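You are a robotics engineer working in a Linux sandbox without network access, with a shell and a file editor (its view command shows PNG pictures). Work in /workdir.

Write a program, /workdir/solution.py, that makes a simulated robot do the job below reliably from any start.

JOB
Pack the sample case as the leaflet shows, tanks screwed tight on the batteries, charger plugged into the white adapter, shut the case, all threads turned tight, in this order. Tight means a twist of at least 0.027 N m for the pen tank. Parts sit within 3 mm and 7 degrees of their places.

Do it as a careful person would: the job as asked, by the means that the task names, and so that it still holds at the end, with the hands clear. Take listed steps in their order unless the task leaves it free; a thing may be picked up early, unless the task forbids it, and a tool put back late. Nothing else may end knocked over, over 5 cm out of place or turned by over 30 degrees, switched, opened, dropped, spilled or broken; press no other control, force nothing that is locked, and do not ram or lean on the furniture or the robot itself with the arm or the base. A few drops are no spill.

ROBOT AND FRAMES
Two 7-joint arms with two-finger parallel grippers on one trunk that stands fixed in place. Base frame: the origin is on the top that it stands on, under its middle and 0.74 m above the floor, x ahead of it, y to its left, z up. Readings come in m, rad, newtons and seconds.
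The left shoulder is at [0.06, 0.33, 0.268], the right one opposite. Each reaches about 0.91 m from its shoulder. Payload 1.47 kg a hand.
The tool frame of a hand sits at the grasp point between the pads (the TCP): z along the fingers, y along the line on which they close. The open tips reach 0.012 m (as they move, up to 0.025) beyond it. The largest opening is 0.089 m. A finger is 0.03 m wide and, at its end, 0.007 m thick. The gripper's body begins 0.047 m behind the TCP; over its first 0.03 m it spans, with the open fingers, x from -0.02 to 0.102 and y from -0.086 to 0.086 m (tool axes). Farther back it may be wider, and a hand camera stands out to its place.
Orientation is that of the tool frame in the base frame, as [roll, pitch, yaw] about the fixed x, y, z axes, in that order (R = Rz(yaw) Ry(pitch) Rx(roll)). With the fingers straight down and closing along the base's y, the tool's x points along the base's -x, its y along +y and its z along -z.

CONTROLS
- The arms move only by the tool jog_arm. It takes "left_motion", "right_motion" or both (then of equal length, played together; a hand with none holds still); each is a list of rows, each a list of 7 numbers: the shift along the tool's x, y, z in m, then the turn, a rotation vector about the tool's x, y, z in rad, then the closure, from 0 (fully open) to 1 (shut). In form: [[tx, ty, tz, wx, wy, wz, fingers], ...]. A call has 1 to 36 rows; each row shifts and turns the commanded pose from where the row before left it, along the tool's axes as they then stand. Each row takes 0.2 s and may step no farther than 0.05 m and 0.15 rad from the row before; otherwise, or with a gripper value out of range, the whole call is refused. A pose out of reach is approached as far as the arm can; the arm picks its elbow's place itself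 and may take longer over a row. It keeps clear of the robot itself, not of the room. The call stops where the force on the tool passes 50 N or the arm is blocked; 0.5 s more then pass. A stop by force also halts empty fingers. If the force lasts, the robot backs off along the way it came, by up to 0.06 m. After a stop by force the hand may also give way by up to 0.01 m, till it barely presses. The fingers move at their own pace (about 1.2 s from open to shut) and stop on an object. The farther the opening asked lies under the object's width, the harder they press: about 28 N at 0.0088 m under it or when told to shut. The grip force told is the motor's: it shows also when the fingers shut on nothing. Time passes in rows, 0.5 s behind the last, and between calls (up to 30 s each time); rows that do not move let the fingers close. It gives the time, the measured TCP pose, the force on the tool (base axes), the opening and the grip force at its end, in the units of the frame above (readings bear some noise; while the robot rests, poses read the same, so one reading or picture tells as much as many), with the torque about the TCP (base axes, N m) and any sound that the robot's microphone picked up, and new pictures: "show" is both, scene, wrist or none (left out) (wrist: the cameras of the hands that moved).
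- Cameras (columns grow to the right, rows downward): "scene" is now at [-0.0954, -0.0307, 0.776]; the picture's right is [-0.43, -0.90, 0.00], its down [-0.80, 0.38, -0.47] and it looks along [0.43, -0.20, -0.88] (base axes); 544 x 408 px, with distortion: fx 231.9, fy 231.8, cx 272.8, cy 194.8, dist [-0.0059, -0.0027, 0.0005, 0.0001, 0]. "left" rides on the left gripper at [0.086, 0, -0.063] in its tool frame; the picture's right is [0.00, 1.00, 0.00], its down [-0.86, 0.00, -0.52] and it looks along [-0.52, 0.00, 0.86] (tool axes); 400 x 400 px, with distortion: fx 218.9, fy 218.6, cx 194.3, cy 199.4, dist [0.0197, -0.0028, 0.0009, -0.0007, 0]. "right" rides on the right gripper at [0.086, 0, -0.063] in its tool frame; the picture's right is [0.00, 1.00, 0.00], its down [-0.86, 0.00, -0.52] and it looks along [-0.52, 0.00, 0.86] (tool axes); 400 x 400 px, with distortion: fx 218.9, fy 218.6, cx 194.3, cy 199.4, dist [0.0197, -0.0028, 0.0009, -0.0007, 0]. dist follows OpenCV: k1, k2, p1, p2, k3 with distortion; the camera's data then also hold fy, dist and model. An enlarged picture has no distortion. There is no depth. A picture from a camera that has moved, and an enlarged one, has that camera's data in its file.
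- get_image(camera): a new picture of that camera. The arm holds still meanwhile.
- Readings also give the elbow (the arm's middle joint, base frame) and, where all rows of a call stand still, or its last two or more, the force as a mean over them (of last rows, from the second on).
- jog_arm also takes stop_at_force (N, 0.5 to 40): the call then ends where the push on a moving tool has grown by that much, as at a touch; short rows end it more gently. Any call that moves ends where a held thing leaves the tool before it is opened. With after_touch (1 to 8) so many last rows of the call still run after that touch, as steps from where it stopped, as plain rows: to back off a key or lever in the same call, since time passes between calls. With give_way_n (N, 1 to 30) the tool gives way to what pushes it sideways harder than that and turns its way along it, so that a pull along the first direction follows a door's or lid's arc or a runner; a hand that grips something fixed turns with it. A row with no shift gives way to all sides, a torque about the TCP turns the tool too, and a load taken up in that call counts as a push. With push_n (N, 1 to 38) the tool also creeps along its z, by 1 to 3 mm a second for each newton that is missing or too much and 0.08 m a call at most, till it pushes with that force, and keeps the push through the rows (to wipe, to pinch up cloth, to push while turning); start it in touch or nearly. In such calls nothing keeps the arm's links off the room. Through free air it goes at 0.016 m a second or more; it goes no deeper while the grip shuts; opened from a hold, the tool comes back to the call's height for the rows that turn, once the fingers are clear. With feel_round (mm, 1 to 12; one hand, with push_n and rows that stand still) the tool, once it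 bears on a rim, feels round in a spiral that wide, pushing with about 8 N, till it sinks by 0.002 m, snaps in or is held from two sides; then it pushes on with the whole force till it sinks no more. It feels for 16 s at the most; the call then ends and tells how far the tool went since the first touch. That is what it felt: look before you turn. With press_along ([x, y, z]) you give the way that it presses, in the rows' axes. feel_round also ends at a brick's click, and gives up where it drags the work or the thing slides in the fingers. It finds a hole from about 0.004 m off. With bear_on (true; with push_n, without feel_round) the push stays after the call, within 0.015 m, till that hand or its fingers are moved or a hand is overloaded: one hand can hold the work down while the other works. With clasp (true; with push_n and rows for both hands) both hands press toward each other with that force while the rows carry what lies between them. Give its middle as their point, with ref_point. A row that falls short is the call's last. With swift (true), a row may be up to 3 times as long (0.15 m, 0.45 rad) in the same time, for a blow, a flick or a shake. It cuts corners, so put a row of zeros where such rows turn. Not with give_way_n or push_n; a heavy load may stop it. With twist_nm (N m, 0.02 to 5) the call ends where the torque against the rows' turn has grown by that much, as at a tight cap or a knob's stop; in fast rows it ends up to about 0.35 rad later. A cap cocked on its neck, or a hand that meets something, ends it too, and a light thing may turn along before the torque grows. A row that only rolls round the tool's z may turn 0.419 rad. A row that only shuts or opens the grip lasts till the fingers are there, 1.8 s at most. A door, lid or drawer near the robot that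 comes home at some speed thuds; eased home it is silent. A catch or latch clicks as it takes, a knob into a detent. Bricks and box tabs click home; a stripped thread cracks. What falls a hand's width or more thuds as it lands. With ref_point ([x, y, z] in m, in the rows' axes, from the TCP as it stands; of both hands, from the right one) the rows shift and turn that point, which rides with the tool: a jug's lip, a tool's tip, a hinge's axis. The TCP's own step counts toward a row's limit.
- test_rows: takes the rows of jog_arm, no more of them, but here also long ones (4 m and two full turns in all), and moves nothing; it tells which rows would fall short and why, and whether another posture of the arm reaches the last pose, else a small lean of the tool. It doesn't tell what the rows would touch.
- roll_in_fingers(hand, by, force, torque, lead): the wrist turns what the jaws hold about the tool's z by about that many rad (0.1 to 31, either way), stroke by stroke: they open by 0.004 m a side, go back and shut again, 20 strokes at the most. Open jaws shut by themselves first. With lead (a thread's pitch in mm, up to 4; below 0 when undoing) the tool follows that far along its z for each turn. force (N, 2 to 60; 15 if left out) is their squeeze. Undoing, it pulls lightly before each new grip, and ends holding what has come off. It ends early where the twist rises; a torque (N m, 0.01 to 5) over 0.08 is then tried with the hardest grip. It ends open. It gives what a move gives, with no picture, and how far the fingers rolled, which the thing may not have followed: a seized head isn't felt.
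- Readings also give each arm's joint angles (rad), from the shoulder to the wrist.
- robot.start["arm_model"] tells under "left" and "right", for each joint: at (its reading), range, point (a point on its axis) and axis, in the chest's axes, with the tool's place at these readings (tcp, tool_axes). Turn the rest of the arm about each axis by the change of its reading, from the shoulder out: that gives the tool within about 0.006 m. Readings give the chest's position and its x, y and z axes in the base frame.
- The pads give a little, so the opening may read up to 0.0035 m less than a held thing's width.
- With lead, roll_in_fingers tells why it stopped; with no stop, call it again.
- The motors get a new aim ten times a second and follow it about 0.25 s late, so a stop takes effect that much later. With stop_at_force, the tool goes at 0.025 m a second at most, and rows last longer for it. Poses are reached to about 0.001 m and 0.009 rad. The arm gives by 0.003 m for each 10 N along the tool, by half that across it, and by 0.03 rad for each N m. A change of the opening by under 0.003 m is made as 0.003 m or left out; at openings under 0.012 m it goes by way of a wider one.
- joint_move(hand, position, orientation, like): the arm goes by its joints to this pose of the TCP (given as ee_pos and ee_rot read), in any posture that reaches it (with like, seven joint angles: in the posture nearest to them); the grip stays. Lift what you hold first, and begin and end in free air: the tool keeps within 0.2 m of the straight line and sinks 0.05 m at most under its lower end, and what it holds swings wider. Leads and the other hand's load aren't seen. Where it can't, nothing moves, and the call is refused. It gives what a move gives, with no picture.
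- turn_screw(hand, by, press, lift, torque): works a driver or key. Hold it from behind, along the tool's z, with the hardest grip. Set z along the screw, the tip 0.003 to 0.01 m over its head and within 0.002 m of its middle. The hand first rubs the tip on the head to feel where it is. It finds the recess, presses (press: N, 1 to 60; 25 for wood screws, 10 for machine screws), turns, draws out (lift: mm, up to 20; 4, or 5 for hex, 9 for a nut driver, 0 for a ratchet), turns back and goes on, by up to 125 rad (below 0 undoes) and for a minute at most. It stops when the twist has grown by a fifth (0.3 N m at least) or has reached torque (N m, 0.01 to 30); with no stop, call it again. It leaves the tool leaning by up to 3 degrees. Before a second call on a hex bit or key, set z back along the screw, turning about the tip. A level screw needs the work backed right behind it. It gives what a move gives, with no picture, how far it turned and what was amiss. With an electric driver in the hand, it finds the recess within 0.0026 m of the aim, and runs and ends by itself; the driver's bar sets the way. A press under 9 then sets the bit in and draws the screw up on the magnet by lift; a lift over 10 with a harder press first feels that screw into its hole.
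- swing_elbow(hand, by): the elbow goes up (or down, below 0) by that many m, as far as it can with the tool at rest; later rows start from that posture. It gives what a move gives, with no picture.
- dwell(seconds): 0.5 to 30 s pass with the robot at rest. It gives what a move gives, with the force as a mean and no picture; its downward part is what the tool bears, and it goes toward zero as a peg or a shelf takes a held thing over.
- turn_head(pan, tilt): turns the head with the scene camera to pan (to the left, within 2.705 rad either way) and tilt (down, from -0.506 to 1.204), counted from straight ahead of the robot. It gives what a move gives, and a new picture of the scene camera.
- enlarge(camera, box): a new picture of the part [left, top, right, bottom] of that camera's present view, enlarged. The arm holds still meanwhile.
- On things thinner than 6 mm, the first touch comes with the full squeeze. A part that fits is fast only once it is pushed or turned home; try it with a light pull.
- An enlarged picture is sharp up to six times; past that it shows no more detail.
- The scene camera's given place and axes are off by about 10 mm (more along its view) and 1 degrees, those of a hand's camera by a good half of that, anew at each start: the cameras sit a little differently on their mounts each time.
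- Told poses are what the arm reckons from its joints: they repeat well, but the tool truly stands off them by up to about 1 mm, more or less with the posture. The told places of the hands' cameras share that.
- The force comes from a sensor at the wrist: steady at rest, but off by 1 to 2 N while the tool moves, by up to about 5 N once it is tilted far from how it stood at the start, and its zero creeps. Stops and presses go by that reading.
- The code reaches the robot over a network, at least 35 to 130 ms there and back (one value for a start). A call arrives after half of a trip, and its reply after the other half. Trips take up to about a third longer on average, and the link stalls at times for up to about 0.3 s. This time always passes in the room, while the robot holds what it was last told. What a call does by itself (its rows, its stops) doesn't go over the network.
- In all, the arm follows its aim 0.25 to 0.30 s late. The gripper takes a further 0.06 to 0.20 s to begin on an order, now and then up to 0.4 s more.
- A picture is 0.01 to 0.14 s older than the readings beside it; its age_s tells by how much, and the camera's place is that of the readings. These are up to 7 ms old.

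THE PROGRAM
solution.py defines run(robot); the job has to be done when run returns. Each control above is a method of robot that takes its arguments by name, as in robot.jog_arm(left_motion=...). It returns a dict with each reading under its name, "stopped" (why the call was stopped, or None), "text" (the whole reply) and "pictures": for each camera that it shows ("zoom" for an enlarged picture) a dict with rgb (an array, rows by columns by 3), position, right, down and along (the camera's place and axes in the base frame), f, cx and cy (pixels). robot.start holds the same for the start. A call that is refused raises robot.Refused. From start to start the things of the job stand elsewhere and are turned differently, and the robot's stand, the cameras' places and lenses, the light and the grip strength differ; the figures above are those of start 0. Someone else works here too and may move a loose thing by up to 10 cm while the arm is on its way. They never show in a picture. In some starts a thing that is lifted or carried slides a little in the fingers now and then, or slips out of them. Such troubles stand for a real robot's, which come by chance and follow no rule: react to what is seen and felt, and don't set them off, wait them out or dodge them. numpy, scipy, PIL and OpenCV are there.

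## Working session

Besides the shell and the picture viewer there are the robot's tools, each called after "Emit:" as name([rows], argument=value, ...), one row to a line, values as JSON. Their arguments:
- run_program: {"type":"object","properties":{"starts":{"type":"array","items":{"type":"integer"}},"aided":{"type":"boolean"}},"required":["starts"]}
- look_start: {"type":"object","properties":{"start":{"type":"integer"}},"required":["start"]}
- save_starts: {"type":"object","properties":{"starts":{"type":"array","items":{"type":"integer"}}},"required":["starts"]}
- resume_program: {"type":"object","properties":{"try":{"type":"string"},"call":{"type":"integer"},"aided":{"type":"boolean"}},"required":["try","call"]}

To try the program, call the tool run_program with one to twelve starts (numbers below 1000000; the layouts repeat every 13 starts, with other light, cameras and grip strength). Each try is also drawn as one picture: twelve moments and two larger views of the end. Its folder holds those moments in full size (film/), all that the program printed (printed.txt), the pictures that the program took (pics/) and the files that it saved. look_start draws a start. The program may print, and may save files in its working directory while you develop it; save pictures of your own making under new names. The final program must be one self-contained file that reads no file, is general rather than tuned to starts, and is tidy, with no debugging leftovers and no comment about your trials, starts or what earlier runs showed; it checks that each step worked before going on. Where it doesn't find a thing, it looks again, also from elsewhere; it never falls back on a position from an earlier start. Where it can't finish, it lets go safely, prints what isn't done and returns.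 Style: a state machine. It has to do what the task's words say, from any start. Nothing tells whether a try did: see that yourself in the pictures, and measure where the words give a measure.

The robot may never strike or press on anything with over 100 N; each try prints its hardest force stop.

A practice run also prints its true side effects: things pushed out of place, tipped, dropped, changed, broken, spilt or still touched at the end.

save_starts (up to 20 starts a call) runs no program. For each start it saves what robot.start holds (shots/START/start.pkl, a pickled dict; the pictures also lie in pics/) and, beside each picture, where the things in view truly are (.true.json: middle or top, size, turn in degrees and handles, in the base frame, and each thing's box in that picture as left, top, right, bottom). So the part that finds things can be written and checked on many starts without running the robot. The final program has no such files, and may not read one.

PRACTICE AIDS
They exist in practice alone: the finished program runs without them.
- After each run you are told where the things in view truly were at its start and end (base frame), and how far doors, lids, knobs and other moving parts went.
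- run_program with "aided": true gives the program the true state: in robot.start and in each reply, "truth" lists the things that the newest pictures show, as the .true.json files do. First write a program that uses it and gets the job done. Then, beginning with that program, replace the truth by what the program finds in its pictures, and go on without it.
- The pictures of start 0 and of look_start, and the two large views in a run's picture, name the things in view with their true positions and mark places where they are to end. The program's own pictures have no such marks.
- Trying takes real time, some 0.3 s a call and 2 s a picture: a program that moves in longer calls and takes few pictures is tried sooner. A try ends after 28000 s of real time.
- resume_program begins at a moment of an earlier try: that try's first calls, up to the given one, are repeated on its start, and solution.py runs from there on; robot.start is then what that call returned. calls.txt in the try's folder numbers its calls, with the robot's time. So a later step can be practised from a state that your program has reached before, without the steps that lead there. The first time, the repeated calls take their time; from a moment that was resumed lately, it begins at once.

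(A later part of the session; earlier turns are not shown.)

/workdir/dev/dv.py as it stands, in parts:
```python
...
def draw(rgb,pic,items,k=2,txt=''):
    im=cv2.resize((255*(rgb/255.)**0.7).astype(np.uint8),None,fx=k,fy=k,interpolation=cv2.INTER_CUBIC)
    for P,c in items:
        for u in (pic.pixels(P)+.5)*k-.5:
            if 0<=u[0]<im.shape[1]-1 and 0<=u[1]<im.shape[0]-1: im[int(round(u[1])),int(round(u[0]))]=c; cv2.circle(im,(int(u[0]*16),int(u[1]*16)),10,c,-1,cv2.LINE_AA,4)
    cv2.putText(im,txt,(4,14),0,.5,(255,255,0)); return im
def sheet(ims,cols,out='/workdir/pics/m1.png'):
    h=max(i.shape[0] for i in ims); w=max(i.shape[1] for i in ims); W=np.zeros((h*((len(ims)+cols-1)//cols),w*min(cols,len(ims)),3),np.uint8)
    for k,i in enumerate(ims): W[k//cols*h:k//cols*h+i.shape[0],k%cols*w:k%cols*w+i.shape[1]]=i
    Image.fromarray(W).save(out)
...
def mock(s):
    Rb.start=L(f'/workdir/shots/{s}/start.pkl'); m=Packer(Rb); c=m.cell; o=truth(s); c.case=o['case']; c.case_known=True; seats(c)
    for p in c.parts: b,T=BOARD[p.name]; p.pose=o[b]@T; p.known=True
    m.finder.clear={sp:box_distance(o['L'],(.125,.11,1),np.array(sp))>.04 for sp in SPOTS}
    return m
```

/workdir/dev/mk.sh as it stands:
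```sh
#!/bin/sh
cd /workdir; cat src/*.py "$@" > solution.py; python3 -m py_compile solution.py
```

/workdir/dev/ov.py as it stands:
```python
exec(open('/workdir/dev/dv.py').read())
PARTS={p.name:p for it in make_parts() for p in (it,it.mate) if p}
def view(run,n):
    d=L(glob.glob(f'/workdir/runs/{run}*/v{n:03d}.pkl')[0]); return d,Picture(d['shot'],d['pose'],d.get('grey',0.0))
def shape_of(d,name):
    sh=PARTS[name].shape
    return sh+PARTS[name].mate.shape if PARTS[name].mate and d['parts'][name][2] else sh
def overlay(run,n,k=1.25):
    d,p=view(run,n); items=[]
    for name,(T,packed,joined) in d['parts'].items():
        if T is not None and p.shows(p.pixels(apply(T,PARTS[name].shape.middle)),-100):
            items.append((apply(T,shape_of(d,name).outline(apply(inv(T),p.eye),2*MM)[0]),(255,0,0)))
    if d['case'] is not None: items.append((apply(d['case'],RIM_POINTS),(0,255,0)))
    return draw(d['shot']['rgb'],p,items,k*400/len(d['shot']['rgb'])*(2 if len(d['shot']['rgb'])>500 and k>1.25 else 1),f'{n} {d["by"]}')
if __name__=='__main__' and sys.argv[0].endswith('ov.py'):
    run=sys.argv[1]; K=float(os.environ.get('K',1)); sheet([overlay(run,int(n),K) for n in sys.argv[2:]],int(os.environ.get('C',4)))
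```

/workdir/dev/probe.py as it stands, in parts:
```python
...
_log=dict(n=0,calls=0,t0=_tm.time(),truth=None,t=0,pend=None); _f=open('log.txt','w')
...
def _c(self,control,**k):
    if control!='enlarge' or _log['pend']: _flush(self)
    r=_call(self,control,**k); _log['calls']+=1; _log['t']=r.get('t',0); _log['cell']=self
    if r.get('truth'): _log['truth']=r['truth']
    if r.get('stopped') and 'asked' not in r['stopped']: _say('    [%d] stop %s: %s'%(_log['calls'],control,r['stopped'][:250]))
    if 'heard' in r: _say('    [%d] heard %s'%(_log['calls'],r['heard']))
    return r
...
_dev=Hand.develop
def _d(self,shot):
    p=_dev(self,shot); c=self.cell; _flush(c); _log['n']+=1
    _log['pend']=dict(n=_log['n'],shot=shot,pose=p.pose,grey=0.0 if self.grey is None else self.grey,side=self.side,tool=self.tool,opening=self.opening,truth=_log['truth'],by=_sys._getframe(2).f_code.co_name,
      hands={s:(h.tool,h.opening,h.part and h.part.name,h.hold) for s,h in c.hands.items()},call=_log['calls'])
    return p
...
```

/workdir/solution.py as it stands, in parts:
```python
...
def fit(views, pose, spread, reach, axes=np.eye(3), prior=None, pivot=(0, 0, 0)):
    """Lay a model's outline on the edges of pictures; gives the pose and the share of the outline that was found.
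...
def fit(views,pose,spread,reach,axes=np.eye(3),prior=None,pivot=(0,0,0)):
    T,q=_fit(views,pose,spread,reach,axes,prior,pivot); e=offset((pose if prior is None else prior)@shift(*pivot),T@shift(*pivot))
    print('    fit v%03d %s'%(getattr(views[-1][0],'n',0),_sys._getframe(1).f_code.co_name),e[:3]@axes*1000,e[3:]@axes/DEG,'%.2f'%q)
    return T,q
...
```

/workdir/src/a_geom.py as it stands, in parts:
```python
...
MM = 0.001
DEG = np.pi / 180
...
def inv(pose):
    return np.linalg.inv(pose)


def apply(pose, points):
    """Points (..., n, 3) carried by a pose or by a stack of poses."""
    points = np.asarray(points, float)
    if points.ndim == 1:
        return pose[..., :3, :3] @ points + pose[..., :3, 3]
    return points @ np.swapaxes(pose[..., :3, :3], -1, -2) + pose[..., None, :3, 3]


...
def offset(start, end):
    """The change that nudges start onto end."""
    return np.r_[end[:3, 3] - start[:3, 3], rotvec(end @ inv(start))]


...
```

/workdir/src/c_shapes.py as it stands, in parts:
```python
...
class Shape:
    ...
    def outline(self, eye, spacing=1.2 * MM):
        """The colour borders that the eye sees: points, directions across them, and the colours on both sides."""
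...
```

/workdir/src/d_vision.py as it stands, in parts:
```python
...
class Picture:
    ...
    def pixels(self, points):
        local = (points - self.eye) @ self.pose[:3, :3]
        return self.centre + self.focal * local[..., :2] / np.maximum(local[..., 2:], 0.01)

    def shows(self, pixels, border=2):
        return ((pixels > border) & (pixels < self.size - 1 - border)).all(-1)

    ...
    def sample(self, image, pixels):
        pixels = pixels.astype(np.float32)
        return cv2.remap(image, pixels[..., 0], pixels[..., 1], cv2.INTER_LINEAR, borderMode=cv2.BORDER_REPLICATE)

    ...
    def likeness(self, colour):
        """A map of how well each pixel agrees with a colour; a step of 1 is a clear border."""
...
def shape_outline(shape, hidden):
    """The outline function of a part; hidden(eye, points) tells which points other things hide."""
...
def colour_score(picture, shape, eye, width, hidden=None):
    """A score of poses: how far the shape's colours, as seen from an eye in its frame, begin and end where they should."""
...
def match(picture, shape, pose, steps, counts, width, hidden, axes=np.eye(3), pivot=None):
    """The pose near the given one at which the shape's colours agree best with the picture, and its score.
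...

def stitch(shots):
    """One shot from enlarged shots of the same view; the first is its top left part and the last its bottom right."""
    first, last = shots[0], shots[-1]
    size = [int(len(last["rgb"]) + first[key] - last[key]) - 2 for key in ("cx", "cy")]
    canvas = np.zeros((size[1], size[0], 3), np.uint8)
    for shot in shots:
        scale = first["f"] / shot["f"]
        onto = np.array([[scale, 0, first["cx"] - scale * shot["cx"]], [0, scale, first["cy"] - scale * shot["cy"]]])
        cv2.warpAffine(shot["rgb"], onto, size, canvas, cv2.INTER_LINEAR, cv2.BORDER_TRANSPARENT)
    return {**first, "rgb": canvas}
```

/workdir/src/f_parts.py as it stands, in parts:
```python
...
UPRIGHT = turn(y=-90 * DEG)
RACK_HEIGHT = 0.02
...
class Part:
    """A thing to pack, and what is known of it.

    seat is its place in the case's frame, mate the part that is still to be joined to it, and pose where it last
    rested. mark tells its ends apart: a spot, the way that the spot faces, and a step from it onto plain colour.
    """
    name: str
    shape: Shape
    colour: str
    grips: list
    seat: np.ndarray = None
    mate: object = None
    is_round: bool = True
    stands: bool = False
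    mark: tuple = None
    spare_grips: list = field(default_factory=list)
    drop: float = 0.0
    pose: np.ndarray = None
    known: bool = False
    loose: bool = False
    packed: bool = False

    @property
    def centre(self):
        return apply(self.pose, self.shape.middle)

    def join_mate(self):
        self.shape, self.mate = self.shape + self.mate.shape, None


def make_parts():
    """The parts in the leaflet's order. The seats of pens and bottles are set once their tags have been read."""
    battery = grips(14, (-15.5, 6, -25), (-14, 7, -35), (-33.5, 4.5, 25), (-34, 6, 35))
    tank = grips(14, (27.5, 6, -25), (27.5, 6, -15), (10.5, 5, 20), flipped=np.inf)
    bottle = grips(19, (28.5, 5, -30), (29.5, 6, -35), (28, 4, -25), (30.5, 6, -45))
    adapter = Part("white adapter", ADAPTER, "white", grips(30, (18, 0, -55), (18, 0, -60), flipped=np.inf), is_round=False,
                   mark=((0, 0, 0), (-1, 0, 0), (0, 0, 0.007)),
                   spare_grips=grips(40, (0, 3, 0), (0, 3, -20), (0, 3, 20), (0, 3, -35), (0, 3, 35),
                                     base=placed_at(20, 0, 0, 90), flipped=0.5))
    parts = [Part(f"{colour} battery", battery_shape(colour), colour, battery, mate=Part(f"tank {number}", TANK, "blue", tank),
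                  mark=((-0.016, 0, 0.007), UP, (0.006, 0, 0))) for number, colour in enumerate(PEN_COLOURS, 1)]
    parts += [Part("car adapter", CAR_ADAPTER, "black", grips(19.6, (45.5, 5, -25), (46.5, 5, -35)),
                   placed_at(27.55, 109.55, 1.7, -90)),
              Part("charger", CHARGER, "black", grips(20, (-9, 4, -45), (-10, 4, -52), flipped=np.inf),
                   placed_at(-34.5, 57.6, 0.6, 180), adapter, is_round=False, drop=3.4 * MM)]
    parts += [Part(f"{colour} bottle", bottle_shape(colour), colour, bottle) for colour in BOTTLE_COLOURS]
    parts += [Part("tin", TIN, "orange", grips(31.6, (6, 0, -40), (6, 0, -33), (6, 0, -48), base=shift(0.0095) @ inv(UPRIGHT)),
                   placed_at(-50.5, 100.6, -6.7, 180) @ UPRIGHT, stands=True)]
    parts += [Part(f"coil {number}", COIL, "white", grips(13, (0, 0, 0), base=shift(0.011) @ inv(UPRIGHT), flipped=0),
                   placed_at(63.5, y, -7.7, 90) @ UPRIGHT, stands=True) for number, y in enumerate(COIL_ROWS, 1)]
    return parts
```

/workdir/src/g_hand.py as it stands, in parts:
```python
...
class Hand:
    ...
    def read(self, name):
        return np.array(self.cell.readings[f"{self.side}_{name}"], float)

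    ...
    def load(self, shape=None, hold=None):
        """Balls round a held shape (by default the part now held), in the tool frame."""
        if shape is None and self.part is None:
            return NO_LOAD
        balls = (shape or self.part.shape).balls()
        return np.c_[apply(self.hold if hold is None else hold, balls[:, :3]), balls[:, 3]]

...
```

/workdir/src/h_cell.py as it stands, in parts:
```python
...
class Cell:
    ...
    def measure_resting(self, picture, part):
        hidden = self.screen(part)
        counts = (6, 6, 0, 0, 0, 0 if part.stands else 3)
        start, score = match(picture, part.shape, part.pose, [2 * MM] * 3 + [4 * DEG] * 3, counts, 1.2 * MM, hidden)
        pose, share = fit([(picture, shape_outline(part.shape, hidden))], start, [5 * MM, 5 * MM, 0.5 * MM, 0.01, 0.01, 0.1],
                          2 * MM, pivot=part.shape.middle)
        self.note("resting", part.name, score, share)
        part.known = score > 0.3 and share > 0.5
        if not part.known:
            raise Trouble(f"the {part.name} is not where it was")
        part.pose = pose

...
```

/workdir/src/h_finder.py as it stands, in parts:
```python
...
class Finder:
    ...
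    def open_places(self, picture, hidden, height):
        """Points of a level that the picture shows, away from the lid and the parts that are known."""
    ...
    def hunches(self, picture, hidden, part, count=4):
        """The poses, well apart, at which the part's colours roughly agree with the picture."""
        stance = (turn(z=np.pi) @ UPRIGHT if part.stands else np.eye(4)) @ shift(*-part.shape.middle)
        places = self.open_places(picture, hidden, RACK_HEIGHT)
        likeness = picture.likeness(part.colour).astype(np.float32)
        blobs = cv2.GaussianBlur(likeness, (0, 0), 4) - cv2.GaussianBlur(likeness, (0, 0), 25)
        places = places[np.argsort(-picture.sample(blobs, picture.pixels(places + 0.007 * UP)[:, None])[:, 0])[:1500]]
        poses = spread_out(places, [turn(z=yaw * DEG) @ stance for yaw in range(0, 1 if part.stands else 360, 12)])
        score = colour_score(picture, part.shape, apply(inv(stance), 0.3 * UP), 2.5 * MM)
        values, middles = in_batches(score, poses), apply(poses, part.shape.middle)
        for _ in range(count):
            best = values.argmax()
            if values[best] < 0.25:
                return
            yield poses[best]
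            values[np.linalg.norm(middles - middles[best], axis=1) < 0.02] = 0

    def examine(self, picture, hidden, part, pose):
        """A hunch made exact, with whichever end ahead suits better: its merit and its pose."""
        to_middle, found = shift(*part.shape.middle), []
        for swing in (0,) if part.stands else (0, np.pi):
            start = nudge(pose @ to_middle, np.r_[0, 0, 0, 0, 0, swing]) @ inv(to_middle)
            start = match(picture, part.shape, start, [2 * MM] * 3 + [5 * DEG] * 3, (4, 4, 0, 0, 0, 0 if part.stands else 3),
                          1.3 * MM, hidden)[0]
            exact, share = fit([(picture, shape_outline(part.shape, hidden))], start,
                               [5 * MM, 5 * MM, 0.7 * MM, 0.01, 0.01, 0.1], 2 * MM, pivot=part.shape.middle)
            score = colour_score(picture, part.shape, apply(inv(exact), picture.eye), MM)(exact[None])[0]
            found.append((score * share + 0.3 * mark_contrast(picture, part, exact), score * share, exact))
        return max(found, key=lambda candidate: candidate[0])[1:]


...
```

```bash
cd /workdir && cat dev/dv.py dev/off.py dev/t12.py && dev/mk.sh dev/probe.py && wc solution.py
```

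```text
exec(open('/workdir/dev/off.py').read())
from PIL import Image
A0=np.arctan2(0.518,0.8555); MNT=shift(0.086,0,-0.063); MNT[:3,:3]=np.array([[0,1,0],[-np.cos(A0),0,-np.sin(A0)],[-np.sin(A0),0,np.cos(A0)]]).T
def toolof(st,h):
    T=shift(*st[h+'_ee_pos']); T[:3,:3]=Rotation.from_euler('xyz',st[h+'_ee_rot']).as_matrix(); return T
def draw(rgb,pic,items,k=2,txt=''):
    im=cv2.resize((255*(rgb/255.)**0.7).astype(np.uint8),None,fx=k,fy=k,interpolation=cv2.INTER_CUBIC)
    for P,c in items:
        for u in (pic.pixels(P)+.5)*k-.5:
            if 0<=u[0]<im.shape[1]-1 and 0<=u[1]<im.shape[0]-1: im[int(round(u[1])),int(round(u[0]))]=c; cv2.circle(im,(int(u[0]*16),int(u[1]*16)),10,c,-1,cv2.LINE_AA,4)
    cv2.putText(im,txt,(4,14),0,.5,(255,255,0)); return im
def sheet(ims,cols,out='/workdir/pics/m1.png'):
    h=max(i.shape[0] for i in ims); w=max(i.shape[1] for i in ims); W=np.zeros((h*((len(ims)+cols-1)//cols),w*min(cols,len(ims)),3),np.uint8)
    for k,i in enumerate(ims): W[k//cols*h:k//cols*h+i.shape[0],k%cols*w:k%cols*w+i.shape[1]]=i
    Image.fromarray(W).save(out)
def mm(x,y,z,yaw): return shift(x*MM,y*MM,z*MM)@turn(z=yaw*DEG)
def oldpic(f,s,h):
    d=L(f); T=toolof(d['st'],h)
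    return d,Picture(d['pic'],T@L('/workdir/dev/ms.pkl')[s,h]),T
class Rb:
    Refused=Exception
BOARD={'tank 1':('L',mm(105,-85,20,90)),'tank 2':('L',mm(55,-85,20,90)),'charger':('L',mm(-28,-75,20,180)),'adapter':('L',mm(-70,-75,20,180)),'car adapter':('L',mm(-95,53,20,-90)),'tin':('L',mm(60,55,4,0)@UPRIGHT),
 'purple battery':('R',mm(55,72,20,90)),'white battery':('R',mm(105,72,20,90)),**{f'coil {i+1}':('L',mm(-28,y,9,0)@UPRIGHT) for i,y in enumerate((0,40,80))},**{f'{n} bottle':('R',mm(-25,y,20,180)) for n,y in(('green',80),('red',30),('brown',-20),('yellow',-70))}}
BOARD['white adapter']=BOARD.pop('adapter'); BOARD['tin']=('L',mm(60,55,4,180)@UPRIGHT)
Cell.note=lambda self,*a: print('   ',*a)
def seats(c):
    for p in c.items:
        k=p.name.split()[0]
        if 'bottle' in p.name: p.seat=placed_at(-8.5,BOTTLE_ROWS[BOTTLE_COLOURS.index(k)],-.2,180)
        if 'battery' in p.name: p.seat=placed_at(PEN_ROWS[PEN_COLOURS.index(k)],-31,-.75,90)
def mock(s):
    Rb.start=L(f'/workdir/shots/{s}/start.pkl'); m=Packer(Rb); c=m.cell; o=truth(s); c.case=o['case']; c.case_known=True; seats(c)
    for p in c.parts: b,T=BOARD[p.name]; p.pose=o[b]@T; p.known=True
    m.finder.clear={sp:box_distance(o['L'],(.125,.11,1),np.array(sp))>.04 for sp in SPOTS}
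    return m
import os; os.environ['OMP_NUM_THREADS']='1'; os.environ['OPENBLAS_NUM_THREADS']='1'
import glob,pickle,time,sys,json
sys.path.insert(0,'/workdir/dev')
exec(''.join(open(f).read() for f in sorted(glob.glob('/workdir/src/*.py'))))
np.set_printoptions(precision=4,suppress=True,linewidth=170)
from lay import layout
def L(f): return pickle.load(open(f,'rb'))
OFF={'pen tank':None,'plug-in charger':(-16,-75,90),'white mains adapter':(-90,-75,90),'seal tin':(60,55,90),'car adapter':(-95,24,180),
 'purple pen battery':(55,31,90+90),'white pen battery':(105,31,180),'cherry sample bottle':(-56,30,270),'menthol sample bottle':(-56,80,270),'tobacco sample bottle':(-56,-20,270),'vanilla sample bottle':(-56,-70,270)}
def truth(s):
    T=layout(s%13); o={}
    for t in T:
        if t['name']=='sample case': o['case']=shift(*t['centre'][:2],0.026)@turn(z=(t['yaw']-90)*DEG)
        if OFF.get(t['name']):
            x,y,a=OFF[t['name']]; o['R' if t['centre'][1]<-.3 else 'L']=shift(*t['centre'][:2])@turn(z=(t['yaw']-a)*DEG)@shift(-x*MM,-y*MM)
    return o
exec(open('/workdir/dev/dv.py').read())
for s in map(int,sys.argv[1:]):
    m=mock(s); c=m.cell; o=''; t0=time.time()
    for it in c.items:
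        m.item=it
        for part in ([it.mate] if it.mate else [])+[it]:
            m.part=part; hands,goals=m.errand(); cost,h,g,T=choose_grip(hands,part,part.pose,part.grips,goals)
            o+=' %s:'%part.name[:3]+('%s%d/%.1f'%(h.side[0],part.grips.index(g),cost)+('r%.0f'%(np.linalg.norm(rotvec(T@inv(part.pose)))/DEG) if part.stands else '') if h else '----')
            if part.name=='white adapter': part.pose=goals[0][0]
    print(s,o,'%.0fs'%(time.time()-t0),flush=True)
 1877 11380 95197 solution.py
```

Emit:
run_program(starts=[3], aided=true)

```text
start 3: the program ran to its end; ended at 284 s after 324 calls; force stops 0; side effects: none; picture: runs/020_start3/film.png
truly, at the start (base frame, m): sample case middle [0.281, -0.243, 0.013], turned 84.0 degrees; white pen battery middle [0.332, -0.58, 0.02], turned 152.0 degrees; purple pen battery middle [0.288, -0.557, 0.02], turned 152.0 degrees; tobacco sample bottle middle [0.167, -0.549, 0.02], turned -118.0 degrees; menthol sample bottle middle [0.214, -0.461, 0.02], turned -118.0 degrees; vanilla sample bottle middle [0.143, -0.593, 0.02], turned -118.0 degrees; cherry sample bottle middle [0.19, -0.505, 0.02], turned -118.0 degrees; white mains adapter middle [0.162, -0.039, 0.02], turned 92.0 degrees; car adapter middle [0.153, 0.06, 0.02], turned -178.0 degrees; spare coil middle [0.221, 0.039, 0.02], turned 92.0 degrees; spare coil middle [0.22, 0.079, 0.02], turned 92.0 degrees; spare coil middle [0.218, 0.119, 0.02], turned 92.0 degrees; seal tin middle [0.307, 0.097, 0.014], turned 92.0 degrees; pen tank middle [0.356, -0.013, 0.02], turned -178.0 degrees; pen tank middle [0.306, -0.015, 0.02], turned -178.0 degrees; plug-in charger middle [0.236, -0.036, 0.02], turned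 92.0 degrees
truly, at the end (base frame, m): sample case middle [0.281, -0.243, 0.013], turned 84.0 degrees; white pen battery middle [0.332, -0.58, 0.02], turned 152.0 degrees; purple pen battery middle [0.288, -0.557, 0.02], turned 152.0 degrees; tobacco sample bottle middle [0.167, -0.549, 0.02], turned -118.0 degrees; menthol sample bottle middle [0.214, -0.461, 0.02], turned -118.0 degrees; vanilla sample bottle middle [0.143, -0.593, 0.02], turned -118.0 degrees; cherry sample bottle middle [0.19, -0.505, 0.02], turned -118.0 degrees; white mains adapter middle [0.162, -0.039, 0.02], turned 92.0 degrees; car adapter middle [0.153, 0.06, 0.02], turned -178.0 degrees; spare coil middle [0.221, 0.039, 0.02], turned 92.0 degrees; spare coil middle [0.22, 0.079, 0.02], turned 92.0 degrees; spare coil middle [0.218, 0.119, 0.02], turned 92.0 degrees; seal tin middle [0.307, 0.097, 0.014], turned 92.0 degrees; pen tank middle [0.356, -0.013, 0.02], turned -178.0 degrees; pen tank middle [0.306, -0.015, 0.02], turned -178.0 degrees; plug-in charger middle [0.236, -0.036, 0.02], turned 92.0 degrees
SEARCH: not found: tin
SEARCH: not found: tin
SEARCH: not found: tin
SEARCH: not found: tin
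SEARCH: not found: tin
Not done: the white battery is not packed; the purple battery is not packed; the car adapter is not packed; the charger is not packed; the red bottle is not packed; the yellow bottle is not packed; the green bottle is not packed; the brown bottle is not packed; the tin is not packed; the coil 1 is not packed; the coil 2 is not packed; the coil 3 is not packed; the case is not shut
```

```bash
cd /workdir && head -40 runs/020_start3/log.txt; K=1.3 C=2 python3 dev/ov.py 020 7 8 9 10
```

```text
SET_UP  [call 0, t 0, real 0]
SURVEY  [call 15, t 0, real 18]
    v11 find purple battery [0.73 0.34 0.19]
    v11 find tank 1 [0.77 0.69 0.18 0.14 0.14]
    v11 find tank 2 [0.69 0.18 0.14 0.13 0.11]
    v11 find red bottle [0.83 0.71 0.52 0.39]
    v11 find yellow bottle [0.88 0.42 0.42 0.26 0.2 ]
    v11 find green bottle [0.8  0.65 0.38 0.32 0.06]
    v11 find brown bottle [0.83 0.36 0.14 0.1  0.1 ]
    v11 find tin [0.31]
    v11 find white battery [0.75 0.5  0.28 0.22 0.17]
    v11 find car adapter [0.62 0.22 0.12 0.1  0.09]
    v11 find charger [0.65 0.22 0.21 0.16 0.16]
    v11 find white adapter [0.85 0.29 0.25 0.2  0.17]
    v11 find coil 1 [0.68 0.65 0.59 0.08 0.04]
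    v11 find coil 2 [0.65 0.59 0.08 0.05 0.04]
    v11 find coil 3 [0.59 0.08 0.05 0.04 0.04]
SEARCH  [call 36, t 0, real 61]
    v12 find tin []
    v13 find tin []
    v14 find tin []
    v15 find tin [0.29]
    v16 find tin [0.28]
    v17 find tin [0.27]
    v18 find tin []
    v19 find tin []
  TROUBLE not found: tin [call 94]
RECOVER  [call 94, t 0, real 131]
SEARCH  [call 96, t 106, real 133]
    v20 find tin []
    v21 find tin []
    v22 find tin []
    v23 find tin [0.36]
    v24 find tin [0.32]
    v25 find tin [0.28]
    v26 find tin []
    v27 find tin []
  TROUBLE not found: tin [call 151]
RECOVER  [call 151, t 0, real 185]
SEARCH  [call 153, t 149, real 187]
```

View /workdir/pics/m1.png

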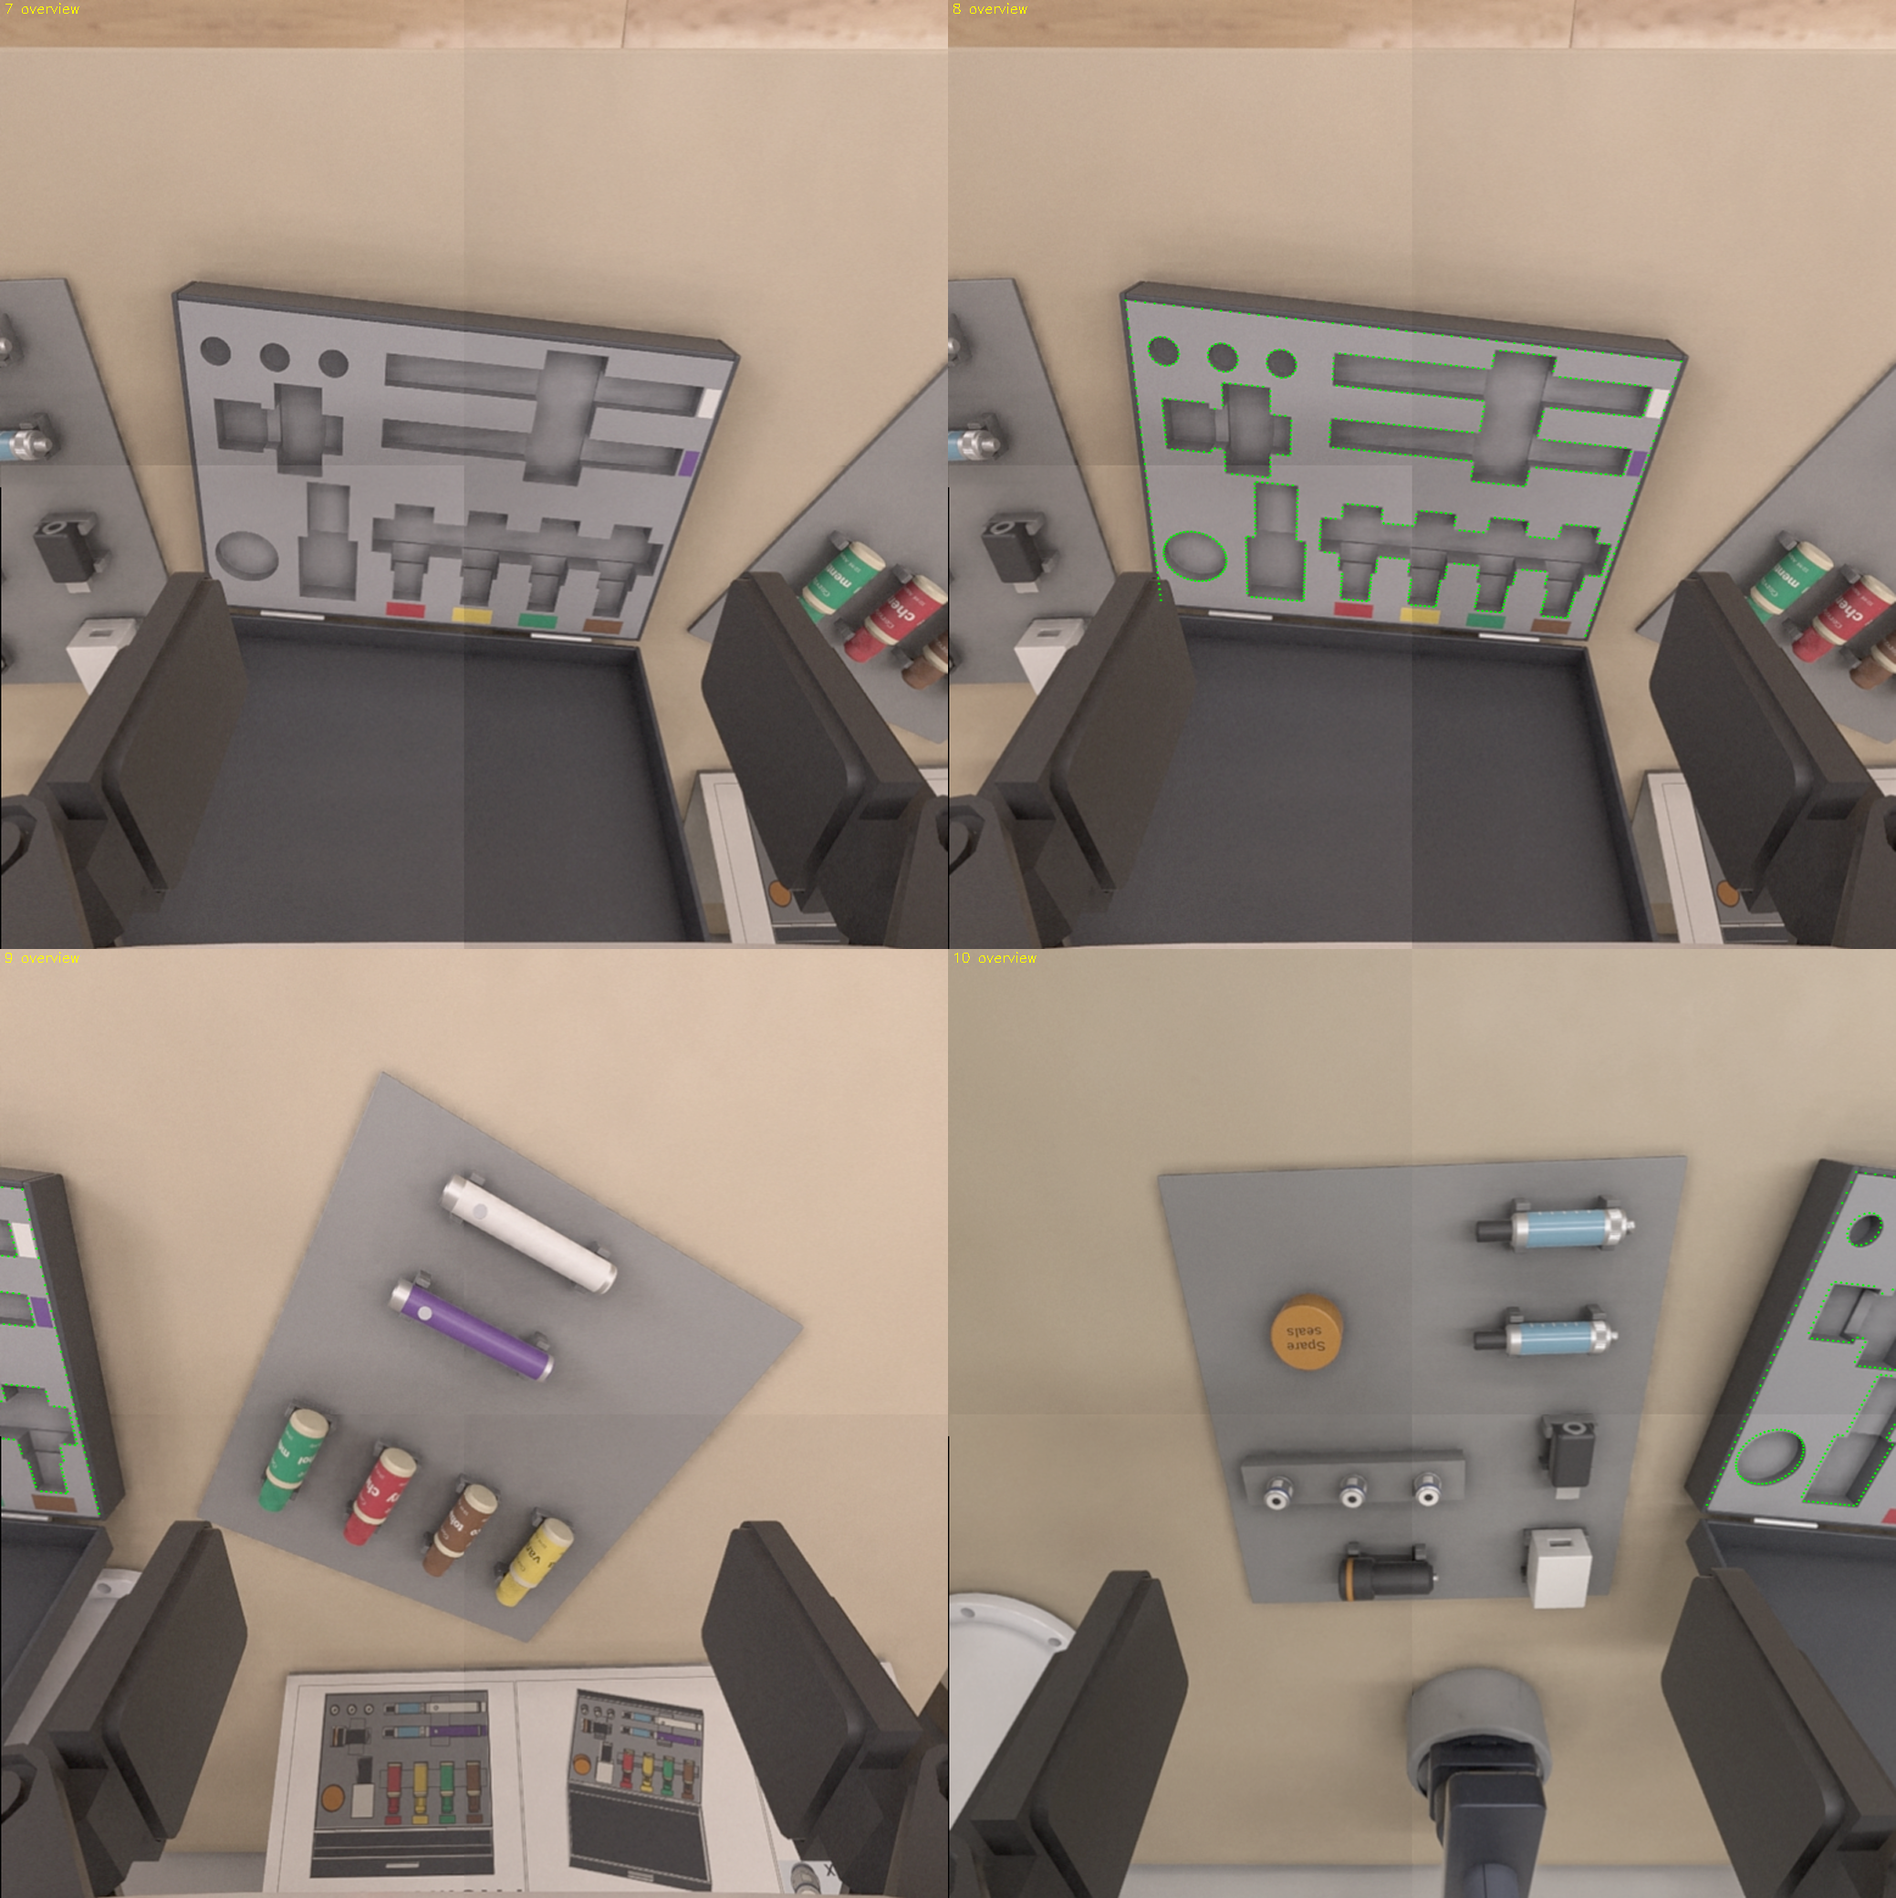

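```bash
cd /workdir && cat > dev/t13.py <<'E'
exec(open('/workdir/dev/ov.py').read())
m=mock(3); c=m.cell
for n in (10,11,15,16,23,24):
    d,p=view('020',n)
    tin=[q for q in c.parts if q.name=='tin'][0]
    P=apply(tin.pose,[(0.0198,0,0),(0.0198,0.012,0),(0.0198,-0.012,0),(0.0198,0,0.012),(0.0198,0,-0.012)])
    px=p.pixels(P)
    if not p.shows(px).all(): continue
    t=p.sample(p.tones,px[None])[0]
    print(n,d['by'],d['grey'],np.c_[t.mean(1),-np.diff(t)].round(2).tolist(), p.sample(p.likeness('orange'),px[None])[0])
E
python3 dev/t13.py; cat dev/col.py; ls runs/020_start3/pics | head -20
```

```text
10 overview 0.0 [[4.570000171661377, 0.41999998688697815, 0.6800000071525574], [4.570000171661377, 0.41999998688697815, 0.6899999976158142], [4.570000171661377, 0.41999998688697815, 0.699999988079071], [4.559999942779541, 0.41999998688697815, 0.7400000095367432], [4.559999942779541, 0.41999998688697815, 0.699999988079071]] [0. 0. 0. 0. 0.]
11 overview [4.6905 4.6538 4.626 ] [[-0.09000000357627869, 0.3799999952316284, 0.6499999761581421], [-0.09000000357627869, 0.3799999952316284, 0.6600000262260437], [-0.09000000357627869, 0.3799999952316284, 0.6700000166893005], [-0.10000000149011612, 0.3799999952316284, 0.7099999785423279], [-0.10000000149011612, 0.3799999952316284, 0.6700000166893005]] [0.9824 0.9816 0.9788 0.95   0.9813]
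15 overview [4.6905 4.6538 4.626 ] [[-0.05000000074505806, 0.3799999952316284, 0.6299999952316284], [-0.05000000074505806, 0.38999998569488525, 0.6399999856948853], [-0.03999999910593033, 0.3700000047683716, 0.6399999856948853], [-0.05000000074505806, 0.3799999952316284, 0.699999988079071], [-0.05000000074505806, 0.3799999952316284, 0.6499999761581421]] [0.97   0.9722 0.9687 0.9547 0.9727]
16 overview [4.6905 4.6538 4.626 ] [[-0.019999999552965164, 0.3799999952316284, 0.6399999856948853], [-0.029999999329447746, 0.3799999952316284, 0.6600000262260437], [-0.019999999552965164, 0.3700000047683716, 0.6499999761581421], [-0.029999999329447746, 0.3700000047683716, 0.6899999976158142], [-0.029999999329447746, 0.3799999952316284, 0.6600000262260437]] [0.9612 0.9597 0.9597 0.9324 0.9596]
23 overview [4.6905 4.6538 4.626 ] [[-0.07999999821186066, 0.3799999952316284, 0.6299999952316284], [-0.10000000149011612, 0.38999998569488525, 0.6600000262260437], [-0.07999999821186066, 0.3799999952316284, 0.6299999952316284], [-0.09000000357627869, 0.3799999952316284, 0.6899999976158142], [-0.09000000357627869, 0.3799999952316284, 0.6600000262260437]] [0.9826 0.9849 0.9806 0.9657 0.9823]
24 overview [4.6905 4.6538 4.626 ] [[-0.009999999776482582, 0.3700000047683716, 0.6499999761581421], [-0.009999999776482582, 0.3700000047683716, 0.6600000262260437], [-0.009999999776482582, 0.3700000047683716, 0.6499999761581421], [-0.019999999552965164, 0.3700000047683716, 0.6899999976158142], [-0.009999999776482582, 0.3799999952316284, 0.6499999761581421]] [0.9503 0.9513 0.9525 0.9244 0.957 ]
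exec(open('/workdir/dev/ov.py').read())
import collections
def grey_of(p):
    g=np.stack(np.meshgrid(np.arange(.1,.42,.004),np.arange(-.8,.3,.004),[0.]),-1).reshape(-1,3); px=p.pixels(g); px=px[p.shows(px,40)]
    t=p.sample(cv2.blur(p.tones,(3,3)),px[None])[0]; l=t.mean(1); t=t[(l>np.percentile(l,80)-1.0)]
    y=t[:,0]-t[:,2]; a,b=np.percentile(y,(5,15)); return np.median(t[(y>=a)&(y<=b)],0), np.median(t[y>np.percentile(y,70)],0)
B=np.array([[1,1,1],[1,-1,0],[0,1,-1]])/np.array([[3],[1],[1]])
if sys.argv[0].endswith('col.py'):
  S=collections.defaultdict(list)
  for r in sys.argv[1:]:
    G={}
    for f in sorted(glob.glob(f'/workdir/runs/{r}/v*.pkl')):
        n=int(f[-7:-4]); d,p=view(r,n)
        if d['by'] in('run','survey') and d['shot']['f']<300 and d['side'] not in G: G[d['side']],tb=grey_of(p); print(r,d['side'],np.exp(G[d['side']])-12,'table',B@(tb-G[d['side']]))
        if d['job'] in PARTS and d['side'] in G and d['shot']['f']>300 and d['by'] in('run','pick') and not d['held']:
            part=PARTS[d['job']]; T=d['parts'][d['job']][0]; o=shape_outline(part.shape); T,q=fit([(p,o)],T,[3*MM,3*MM,.5*MM,.01,.01,.05],2.5*MM,pivot=part.shape.middle)
            uv=np.stack(np.meshgrid(np.arange(4,396,3.),np.arange(4,396,3.)),-1).reshape(-1,2); P=apply(inv(T),p.on_level(uv,0)); _,k=part.shape.cast(apply(inv(T),p.eye),P)
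            t=(p.sample(p.tones,uv[None])[0]-G[d['side']])@B.T
            for c in set(part.shape.colours[k]): S[c,d['job'].split()[-1 if d['job'][-1] not in '123' else 0]].append(t[part.shape.colours[k]==c])
  for k in sorted(S,key=str):
    a=np.concatenate([x[np.linspace(0,len(x)-1,300).astype(int)] for x in S[k]]); m=np.array([np.median(x,0) for x in S[k]])
    print(('%s %s'%k).ljust(18),len(m),'med',np.median(a,0).round(2),'p15',np.percentile(a,15,0).round(2),'p85',np.percentile(a,85,0).round(2),'sd of med',m.std(0).round(2))
000_left.json
000_left.png
000_right.json
000_right.png
000_scene.json
000_scene.png
006_zoom.json
006_zoom.png
008_zoom.json
008_zoom.png
009_zoom.json
009_zoom.png
014_zoom.json
014_zoom.png
017_zoom.json
017_zoom.png
018_zoom.json
018_zoom.png
022_zoom.json
022_zoom.png
```

```bash
cd /workdir && cat > dev/t13.py <<'E'
exec(open('/workdir/dev/ov.py').read())
m=mock(3); c=m.cell
d,p=view('020',11)
tin=[q for q in c.parts if q.name=='tin'][0]; T0=tin.pose; tin.known=False
hid=lambda e,P: np.zeros(len(P),bool)
ims=[]
for T in list(m.finder.hunches(p,hid,tin))+[T0]:
    print(T[:3,3]-T0[:3,3])
    start,s=match(p,tin.shape,T,[2*MM]*3+[5*DEG]*3,(4,4,0,0,0,0),1.3*MM,hid)
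    ex,sh=fit([(p,shape_outline(tin.shape,hid))],start,[5*MM,5*MM,.7*MM,.01,.01,.1],2*MM,pivot=tin.shape.middle)
    print(s,sh,colour_score(p,tin.shape,apply(inv(ex),p.eye),MM)(ex[None]),offset(T0,ex)*1000)
    im=draw(d['shot']['rgb'],p,[(apply(ex,tin.shape.outline(apply(inv(ex),p.eye))[0]),(255,0,0))],5); u=(p.pixels(apply(ex,tin.shape.middle))*5).astype(int)
    ims.append(im[u[1]-200:u[1]+200,u[0]-200:u[0]+200])
sheet(ims,3)
E
python3 dev/t13.py
```

```text
[ 0.0036 -0.0016  0.0061]
0.7378867268562317 0.49557522123893805 [0.6295] [ 0.9198  0.3705  4.8466  6.3277  2.6172 22.7192]
[0. 0. 0.]
0.8570995926856995 0.9821428571428571 [0.7674] [ -1.3585   1.0806  -1.9945  12.2214  14.1899 -51.8892]
```

View /workdir/pics/m1.png

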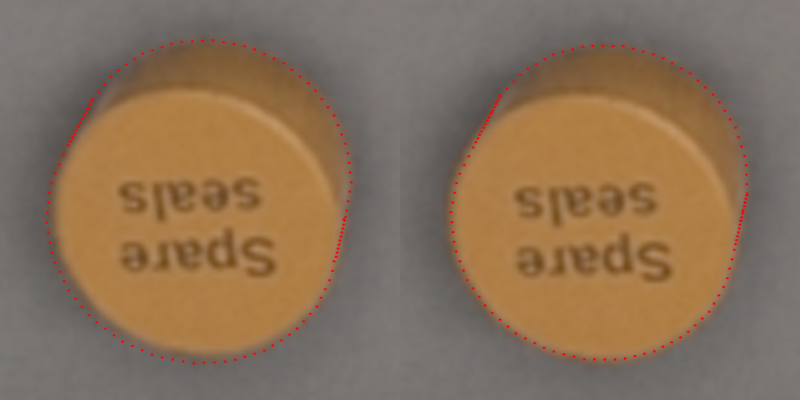

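```bash
cd /workdir && python3 - <<'E'
import re
def sub(f,a,b,n=1):
    s=open(f).read(); assert s.count(a)>=1,(f,a); open(f,'w').write(s.replace(a,b) if n==0 else s.replace(a,b,n))
s=open('src/d_vision.py').read()
i=s.index('def stitch(')
s=s[:i]+'''def stitch(shots):
    """One shot from overlapping enlarged shots of a view, from the top left one to the bottom right one."""
    first, last = shots[0], shots[-1]
    size = [int(len(last["rgb"]) + first[key] - last[key]) - 2 for key in ("cx", "cy")]
    canvas = np.zeros((size[1], size[0], 3), np.float32)
    for shot in shots:
        scale = first["f"] / shot["f"]
        onto = np.array([[scale, 0, first["cx"] - scale * shot["cx"]], [0, scale, first["cy"] - scale * shot["cy"]]])
        tile = cv2.warpAffine(shot["rgb"].astype(np.float32), onto, size, borderValue=(np.nan,) * 3)
        covered = np.isfinite(tile[..., 0])
        shared = covered & (canvas.min(2) > 40)
        exposure = np.median(canvas[shared] / (tile[shared] + 0.1)) if shared.any() else 1.0
        canvas[covered] = exposure * tile[covered]
    return {**first, "rgb": canvas}


'''
open('src/d_vision.py','w').write(s)
sub('src/f_parts.py','    drop: float = 0.0\n','    drop: float = 0.0\n    height: float = RACK_HEIGHT\n')
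sub('src/f_parts.py','@ UPRIGHT, stands=True)]','@ UPRIGHT, stands=True, height=0.014)]')
sub('src/h_finder.py','self.open_places(picture, hidden, RACK_HEIGHT)','self.open_places(picture, hidden, part.height)')
sub('src/h_finder.py','[5 * MM, 5 * MM, 0.7 * MM, 0.01, 0.01, 0.1]','[5 * MM, 5 * MM, 0.7 * MM, 0.01, 0.01, 0.001 if part.stands else 0.1]')
sub('src/h_cell.py','[5 * MM, 5 * MM, 0.5 * MM, 0.01, 0.01, 0.1]','[5 * MM, 5 * MM, 0.5 * MM, 0.01, 0.01, 0.001 if part.stands else 0.1]')
sub('dev/probe.py','_log[\'pend\']=dict(n=_log[\'n\'],shot=shot,','_log[\'pend\']=dict(n=_log[\'n\'],shot={**shot,"rgb":np.clip(shot["rgb"],0,255).astype(np.uint8)},')
sub('dev/probe.py',"_log['t']=r.get('t',0)","_log['t']=r.get('t',_log['t'])")
sub('dev/probe.py',"def _d(self,shot):\n    p=_dev(self,shot);","def _d(self,shot):\n    p=_dev(self,shot)\n    if self.grey is None and _sys._getframe(1).f_code.co_name=='overview': return p\n    pass;")
E
python3 - <<'E'
import json
for t in json.load(open('/workdir/shots/3/pics/000_scene.true.json')) if False else []: pass
import glob
f=glob.glob('/workdir/shots/3/**/*.true.json',recursive=True); print(f)
d=json.load(open(f[0])); d=d if isinstance(d,list) else d.get('things',d)
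for t in d: print(t if 'tin' in t['name'] or 'case' in t['name'] else (t['name'],t.get('size')))
E
cat > dev/t14.py <<'E'
exec(open('/workdir/dev/ov.py').read())
sh=[]
for f in sorted(glob.glob('/workdir/runs/020_start3/pics/*zoom.json'))[6:10]:
    j=json.load(open(f)); j['rgb']=np.array(Image.open(f[:-4]+'png').convert('RGB')); sh.append(j); print(f[-13:],j['f'],j['cx'],j['cy'],j['rgb'].shape)
o=stitch(sh); Image.fromarray(np.clip(o['rgb'],0,255).astype(np.uint8)).resize((500,500)).save('/workdir/pics/m1.png'); print(o['rgb'].shape,o['rgb'].min())
E
python3 dev/t14.py; dev/mk.sh dev/probe.py
```

```text
['/workdir/shots/3/pics/000_scene.true.json', '/workdir/shots/3/pics/000_right.true.json', '/workdir/shots/3/pics/000_left.true.json']
{'name': 'sample case', 'centre': [0.281, -0.243, 0.013], 'size': [0.25, 0.176, 0.026], 'yaw': 84.0, 'tilt': 0, 'foot_top_z': [0.0, 0.026], 'box': [211, 146, 298, 223]}
('white pen battery', [0.014, 0.014, 0.082])
('purple pen battery', [0.014, 0.014, 0.082])
('tobacco sample bottle', [0.019, 0.019, 0.062])
('menthol sample bottle', [0.019, 0.019, 0.062])
('vanilla sample bottle', [0.019, 0.019, 0.062])
('cherry sample bottle', [0.019, 0.019, 0.062])
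('white mains adapter', [0.03, 0.024, 0.04])
('car adapter', [0.025, 0.025, 0.058])
('spare coil', [0.014, 0.014, 0.021])
('spare coil', [0.014, 0.014, 0.021])
('spare coil', [0.014, 0.014, 0.021])
{'name': 'seal tin', 'centre': [0.307, 0.097, 0.014], 'size': [0.031, 0.031, 0.02], 'yaw': 92.0, 'tilt': 0, 'foot_top_z': [0.004, 0.024], 'box': [147, 225, 161, 237]}
('pen tank', [0.014, 0.014, 0.067])
('pen tank', [0.014, 0.014, 0.067])
('plug-in charger', [0.02, 0.014, 0.044])
022_zoom.json 501.2 376.9 389.3 (400, 400, 3)
023_zoom.json 501.2 -3.5 389.3 (400, 400, 3)
024_zoom.json 503.1 377.6 7.9 (400, 400, 3)
026_zoom.json 502.6 -4.0 8.0 (400, 400, 3)
(779, 778, 3) 0.0
```

View /workdir/pics/m1.png

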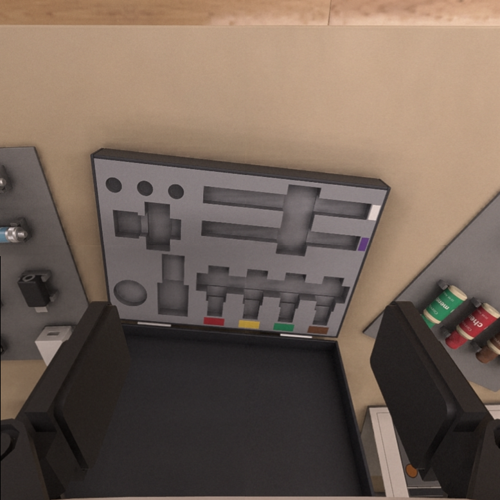

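```bash
cd /workdir && sed -i 's/^TIN = turned.*/TIN = turned((0, 15.2, "orange"), (0.5, 15.7, "orange"), (18.9, 15.7, "orange"), (19.9, 14.7, None))/' src/c_shapes.py && sed -i 's/grips(31.6,/grips(31.4,/' src/f_parts.py && dev/mk.sh dev/probe.py
```

```text
(no output)
```

Emit:
run_program(starts=[3], aided=true)

```text
start 3: the program ran to its end; ended at 209 s after 153 calls; force stops 0; side effects: sc battery white is still touched; sc tank is still touched; picture: runs/021_start3/film.png
truly, at the start (base frame, m): sample case middle [0.281, -0.243, 0.013], turned 84.0 degrees; white pen battery middle [0.332, -0.58, 0.02], turned 152.0 degrees; purple pen battery middle [0.288, -0.557, 0.02], turned 152.0 degrees; tobacco sample bottle middle [0.167, -0.549, 0.02], turned -118.0 degrees; menthol sample bottle middle [0.214, -0.461, 0.02], turned -118.0 degrees; vanilla sample bottle middle [0.143, -0.593, 0.02], turned -118.0 degrees; cherry sample bottle middle [0.19, -0.505, 0.02], turned -118.0 degrees; white mains adapter middle [0.162, -0.039, 0.02], turned 92.0 degrees; car adapter middle [0.153, 0.06, 0.02], turned -178.0 degrees; spare coil middle [0.221, 0.039, 0.02], turned 92.0 degrees; spare coil middle [0.22, 0.079, 0.02], turned 92.0 degrees; spare coil middle [0.218, 0.119, 0.02], turned 92.0 degrees; seal tin middle [0.307, 0.097, 0.014], turned 92.0 degrees; pen tank middle [0.356, -0.013, 0.02], turned -178.0 degrees; pen tank middle [0.306, -0.015, 0.02], turned -178.0 degrees; plug-in charger middle [0.236, -0.036, 0.02], turned 92.0 degrees
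truly, at the end (base frame, m): sample case middle [0.281, -0.243, 0.013], turned 84.0 degrees; white pen battery middle [0.357, -0.74, 0.145], turned 90.0 degrees; purple pen battery middle [0.288, -0.557, 0.02], turned 152.0 degrees; tobacco sample bottle middle [0.167, -0.549, 0.02], turned -118.0 degrees; menthol sample bottle middle [0.214, -0.461, 0.02], turned -118.0 degrees; vanilla sample bottle middle [0.143, -0.593, 0.02], turned -118.0 degrees; cherry sample bottle middle [0.19, -0.505, 0.02], turned -118.0 degrees; white mains adapter middle [0.162, -0.039, 0.02], turned 92.0 degrees; car adapter middle [0.153, 0.06, 0.02], turned -178.0 degrees; spare coil middle [0.221, 0.039, 0.02], turned 92.0 degrees; spare coil middle [0.22, 0.079, 0.02], turned 92.0 degrees; spare coil middle [0.218, 0.119, 0.02], turned 92.0 degrees; seal tin middle [0.307, 0.097, 0.014], turned 92.0 degrees; pen tank middle [0.41, 0.239, 0.113], turned 0.0 degrees; pen tank middle [0.306, -0.015, 0.02], turned -178.0 degrees; plug-in charger middle [0.236, -0.036, 0.02], turned 92.0 degrees
START_THREAD: the white battery is not made out from the other hand
START_THREAD: the white battery is not made out from the other hand
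START_THREAD: the white battery is not made out from the other hand
START_THREAD: the white battery is not made out from the other hand
START_THREAD: the white battery is not made out from the other hand
Not done: the white battery is not packed; the purple battery is not packed; the car adapter is not packed; the charger is not packed; the red bottle is not packed; the yellow bottle is not packed; the green bottle is not packed; the brown bottle is not packed; the tin is not packed; the coil 1 is not packed; the coil 2 is not packed; the coil 3 is not packed; the case is not shut
```

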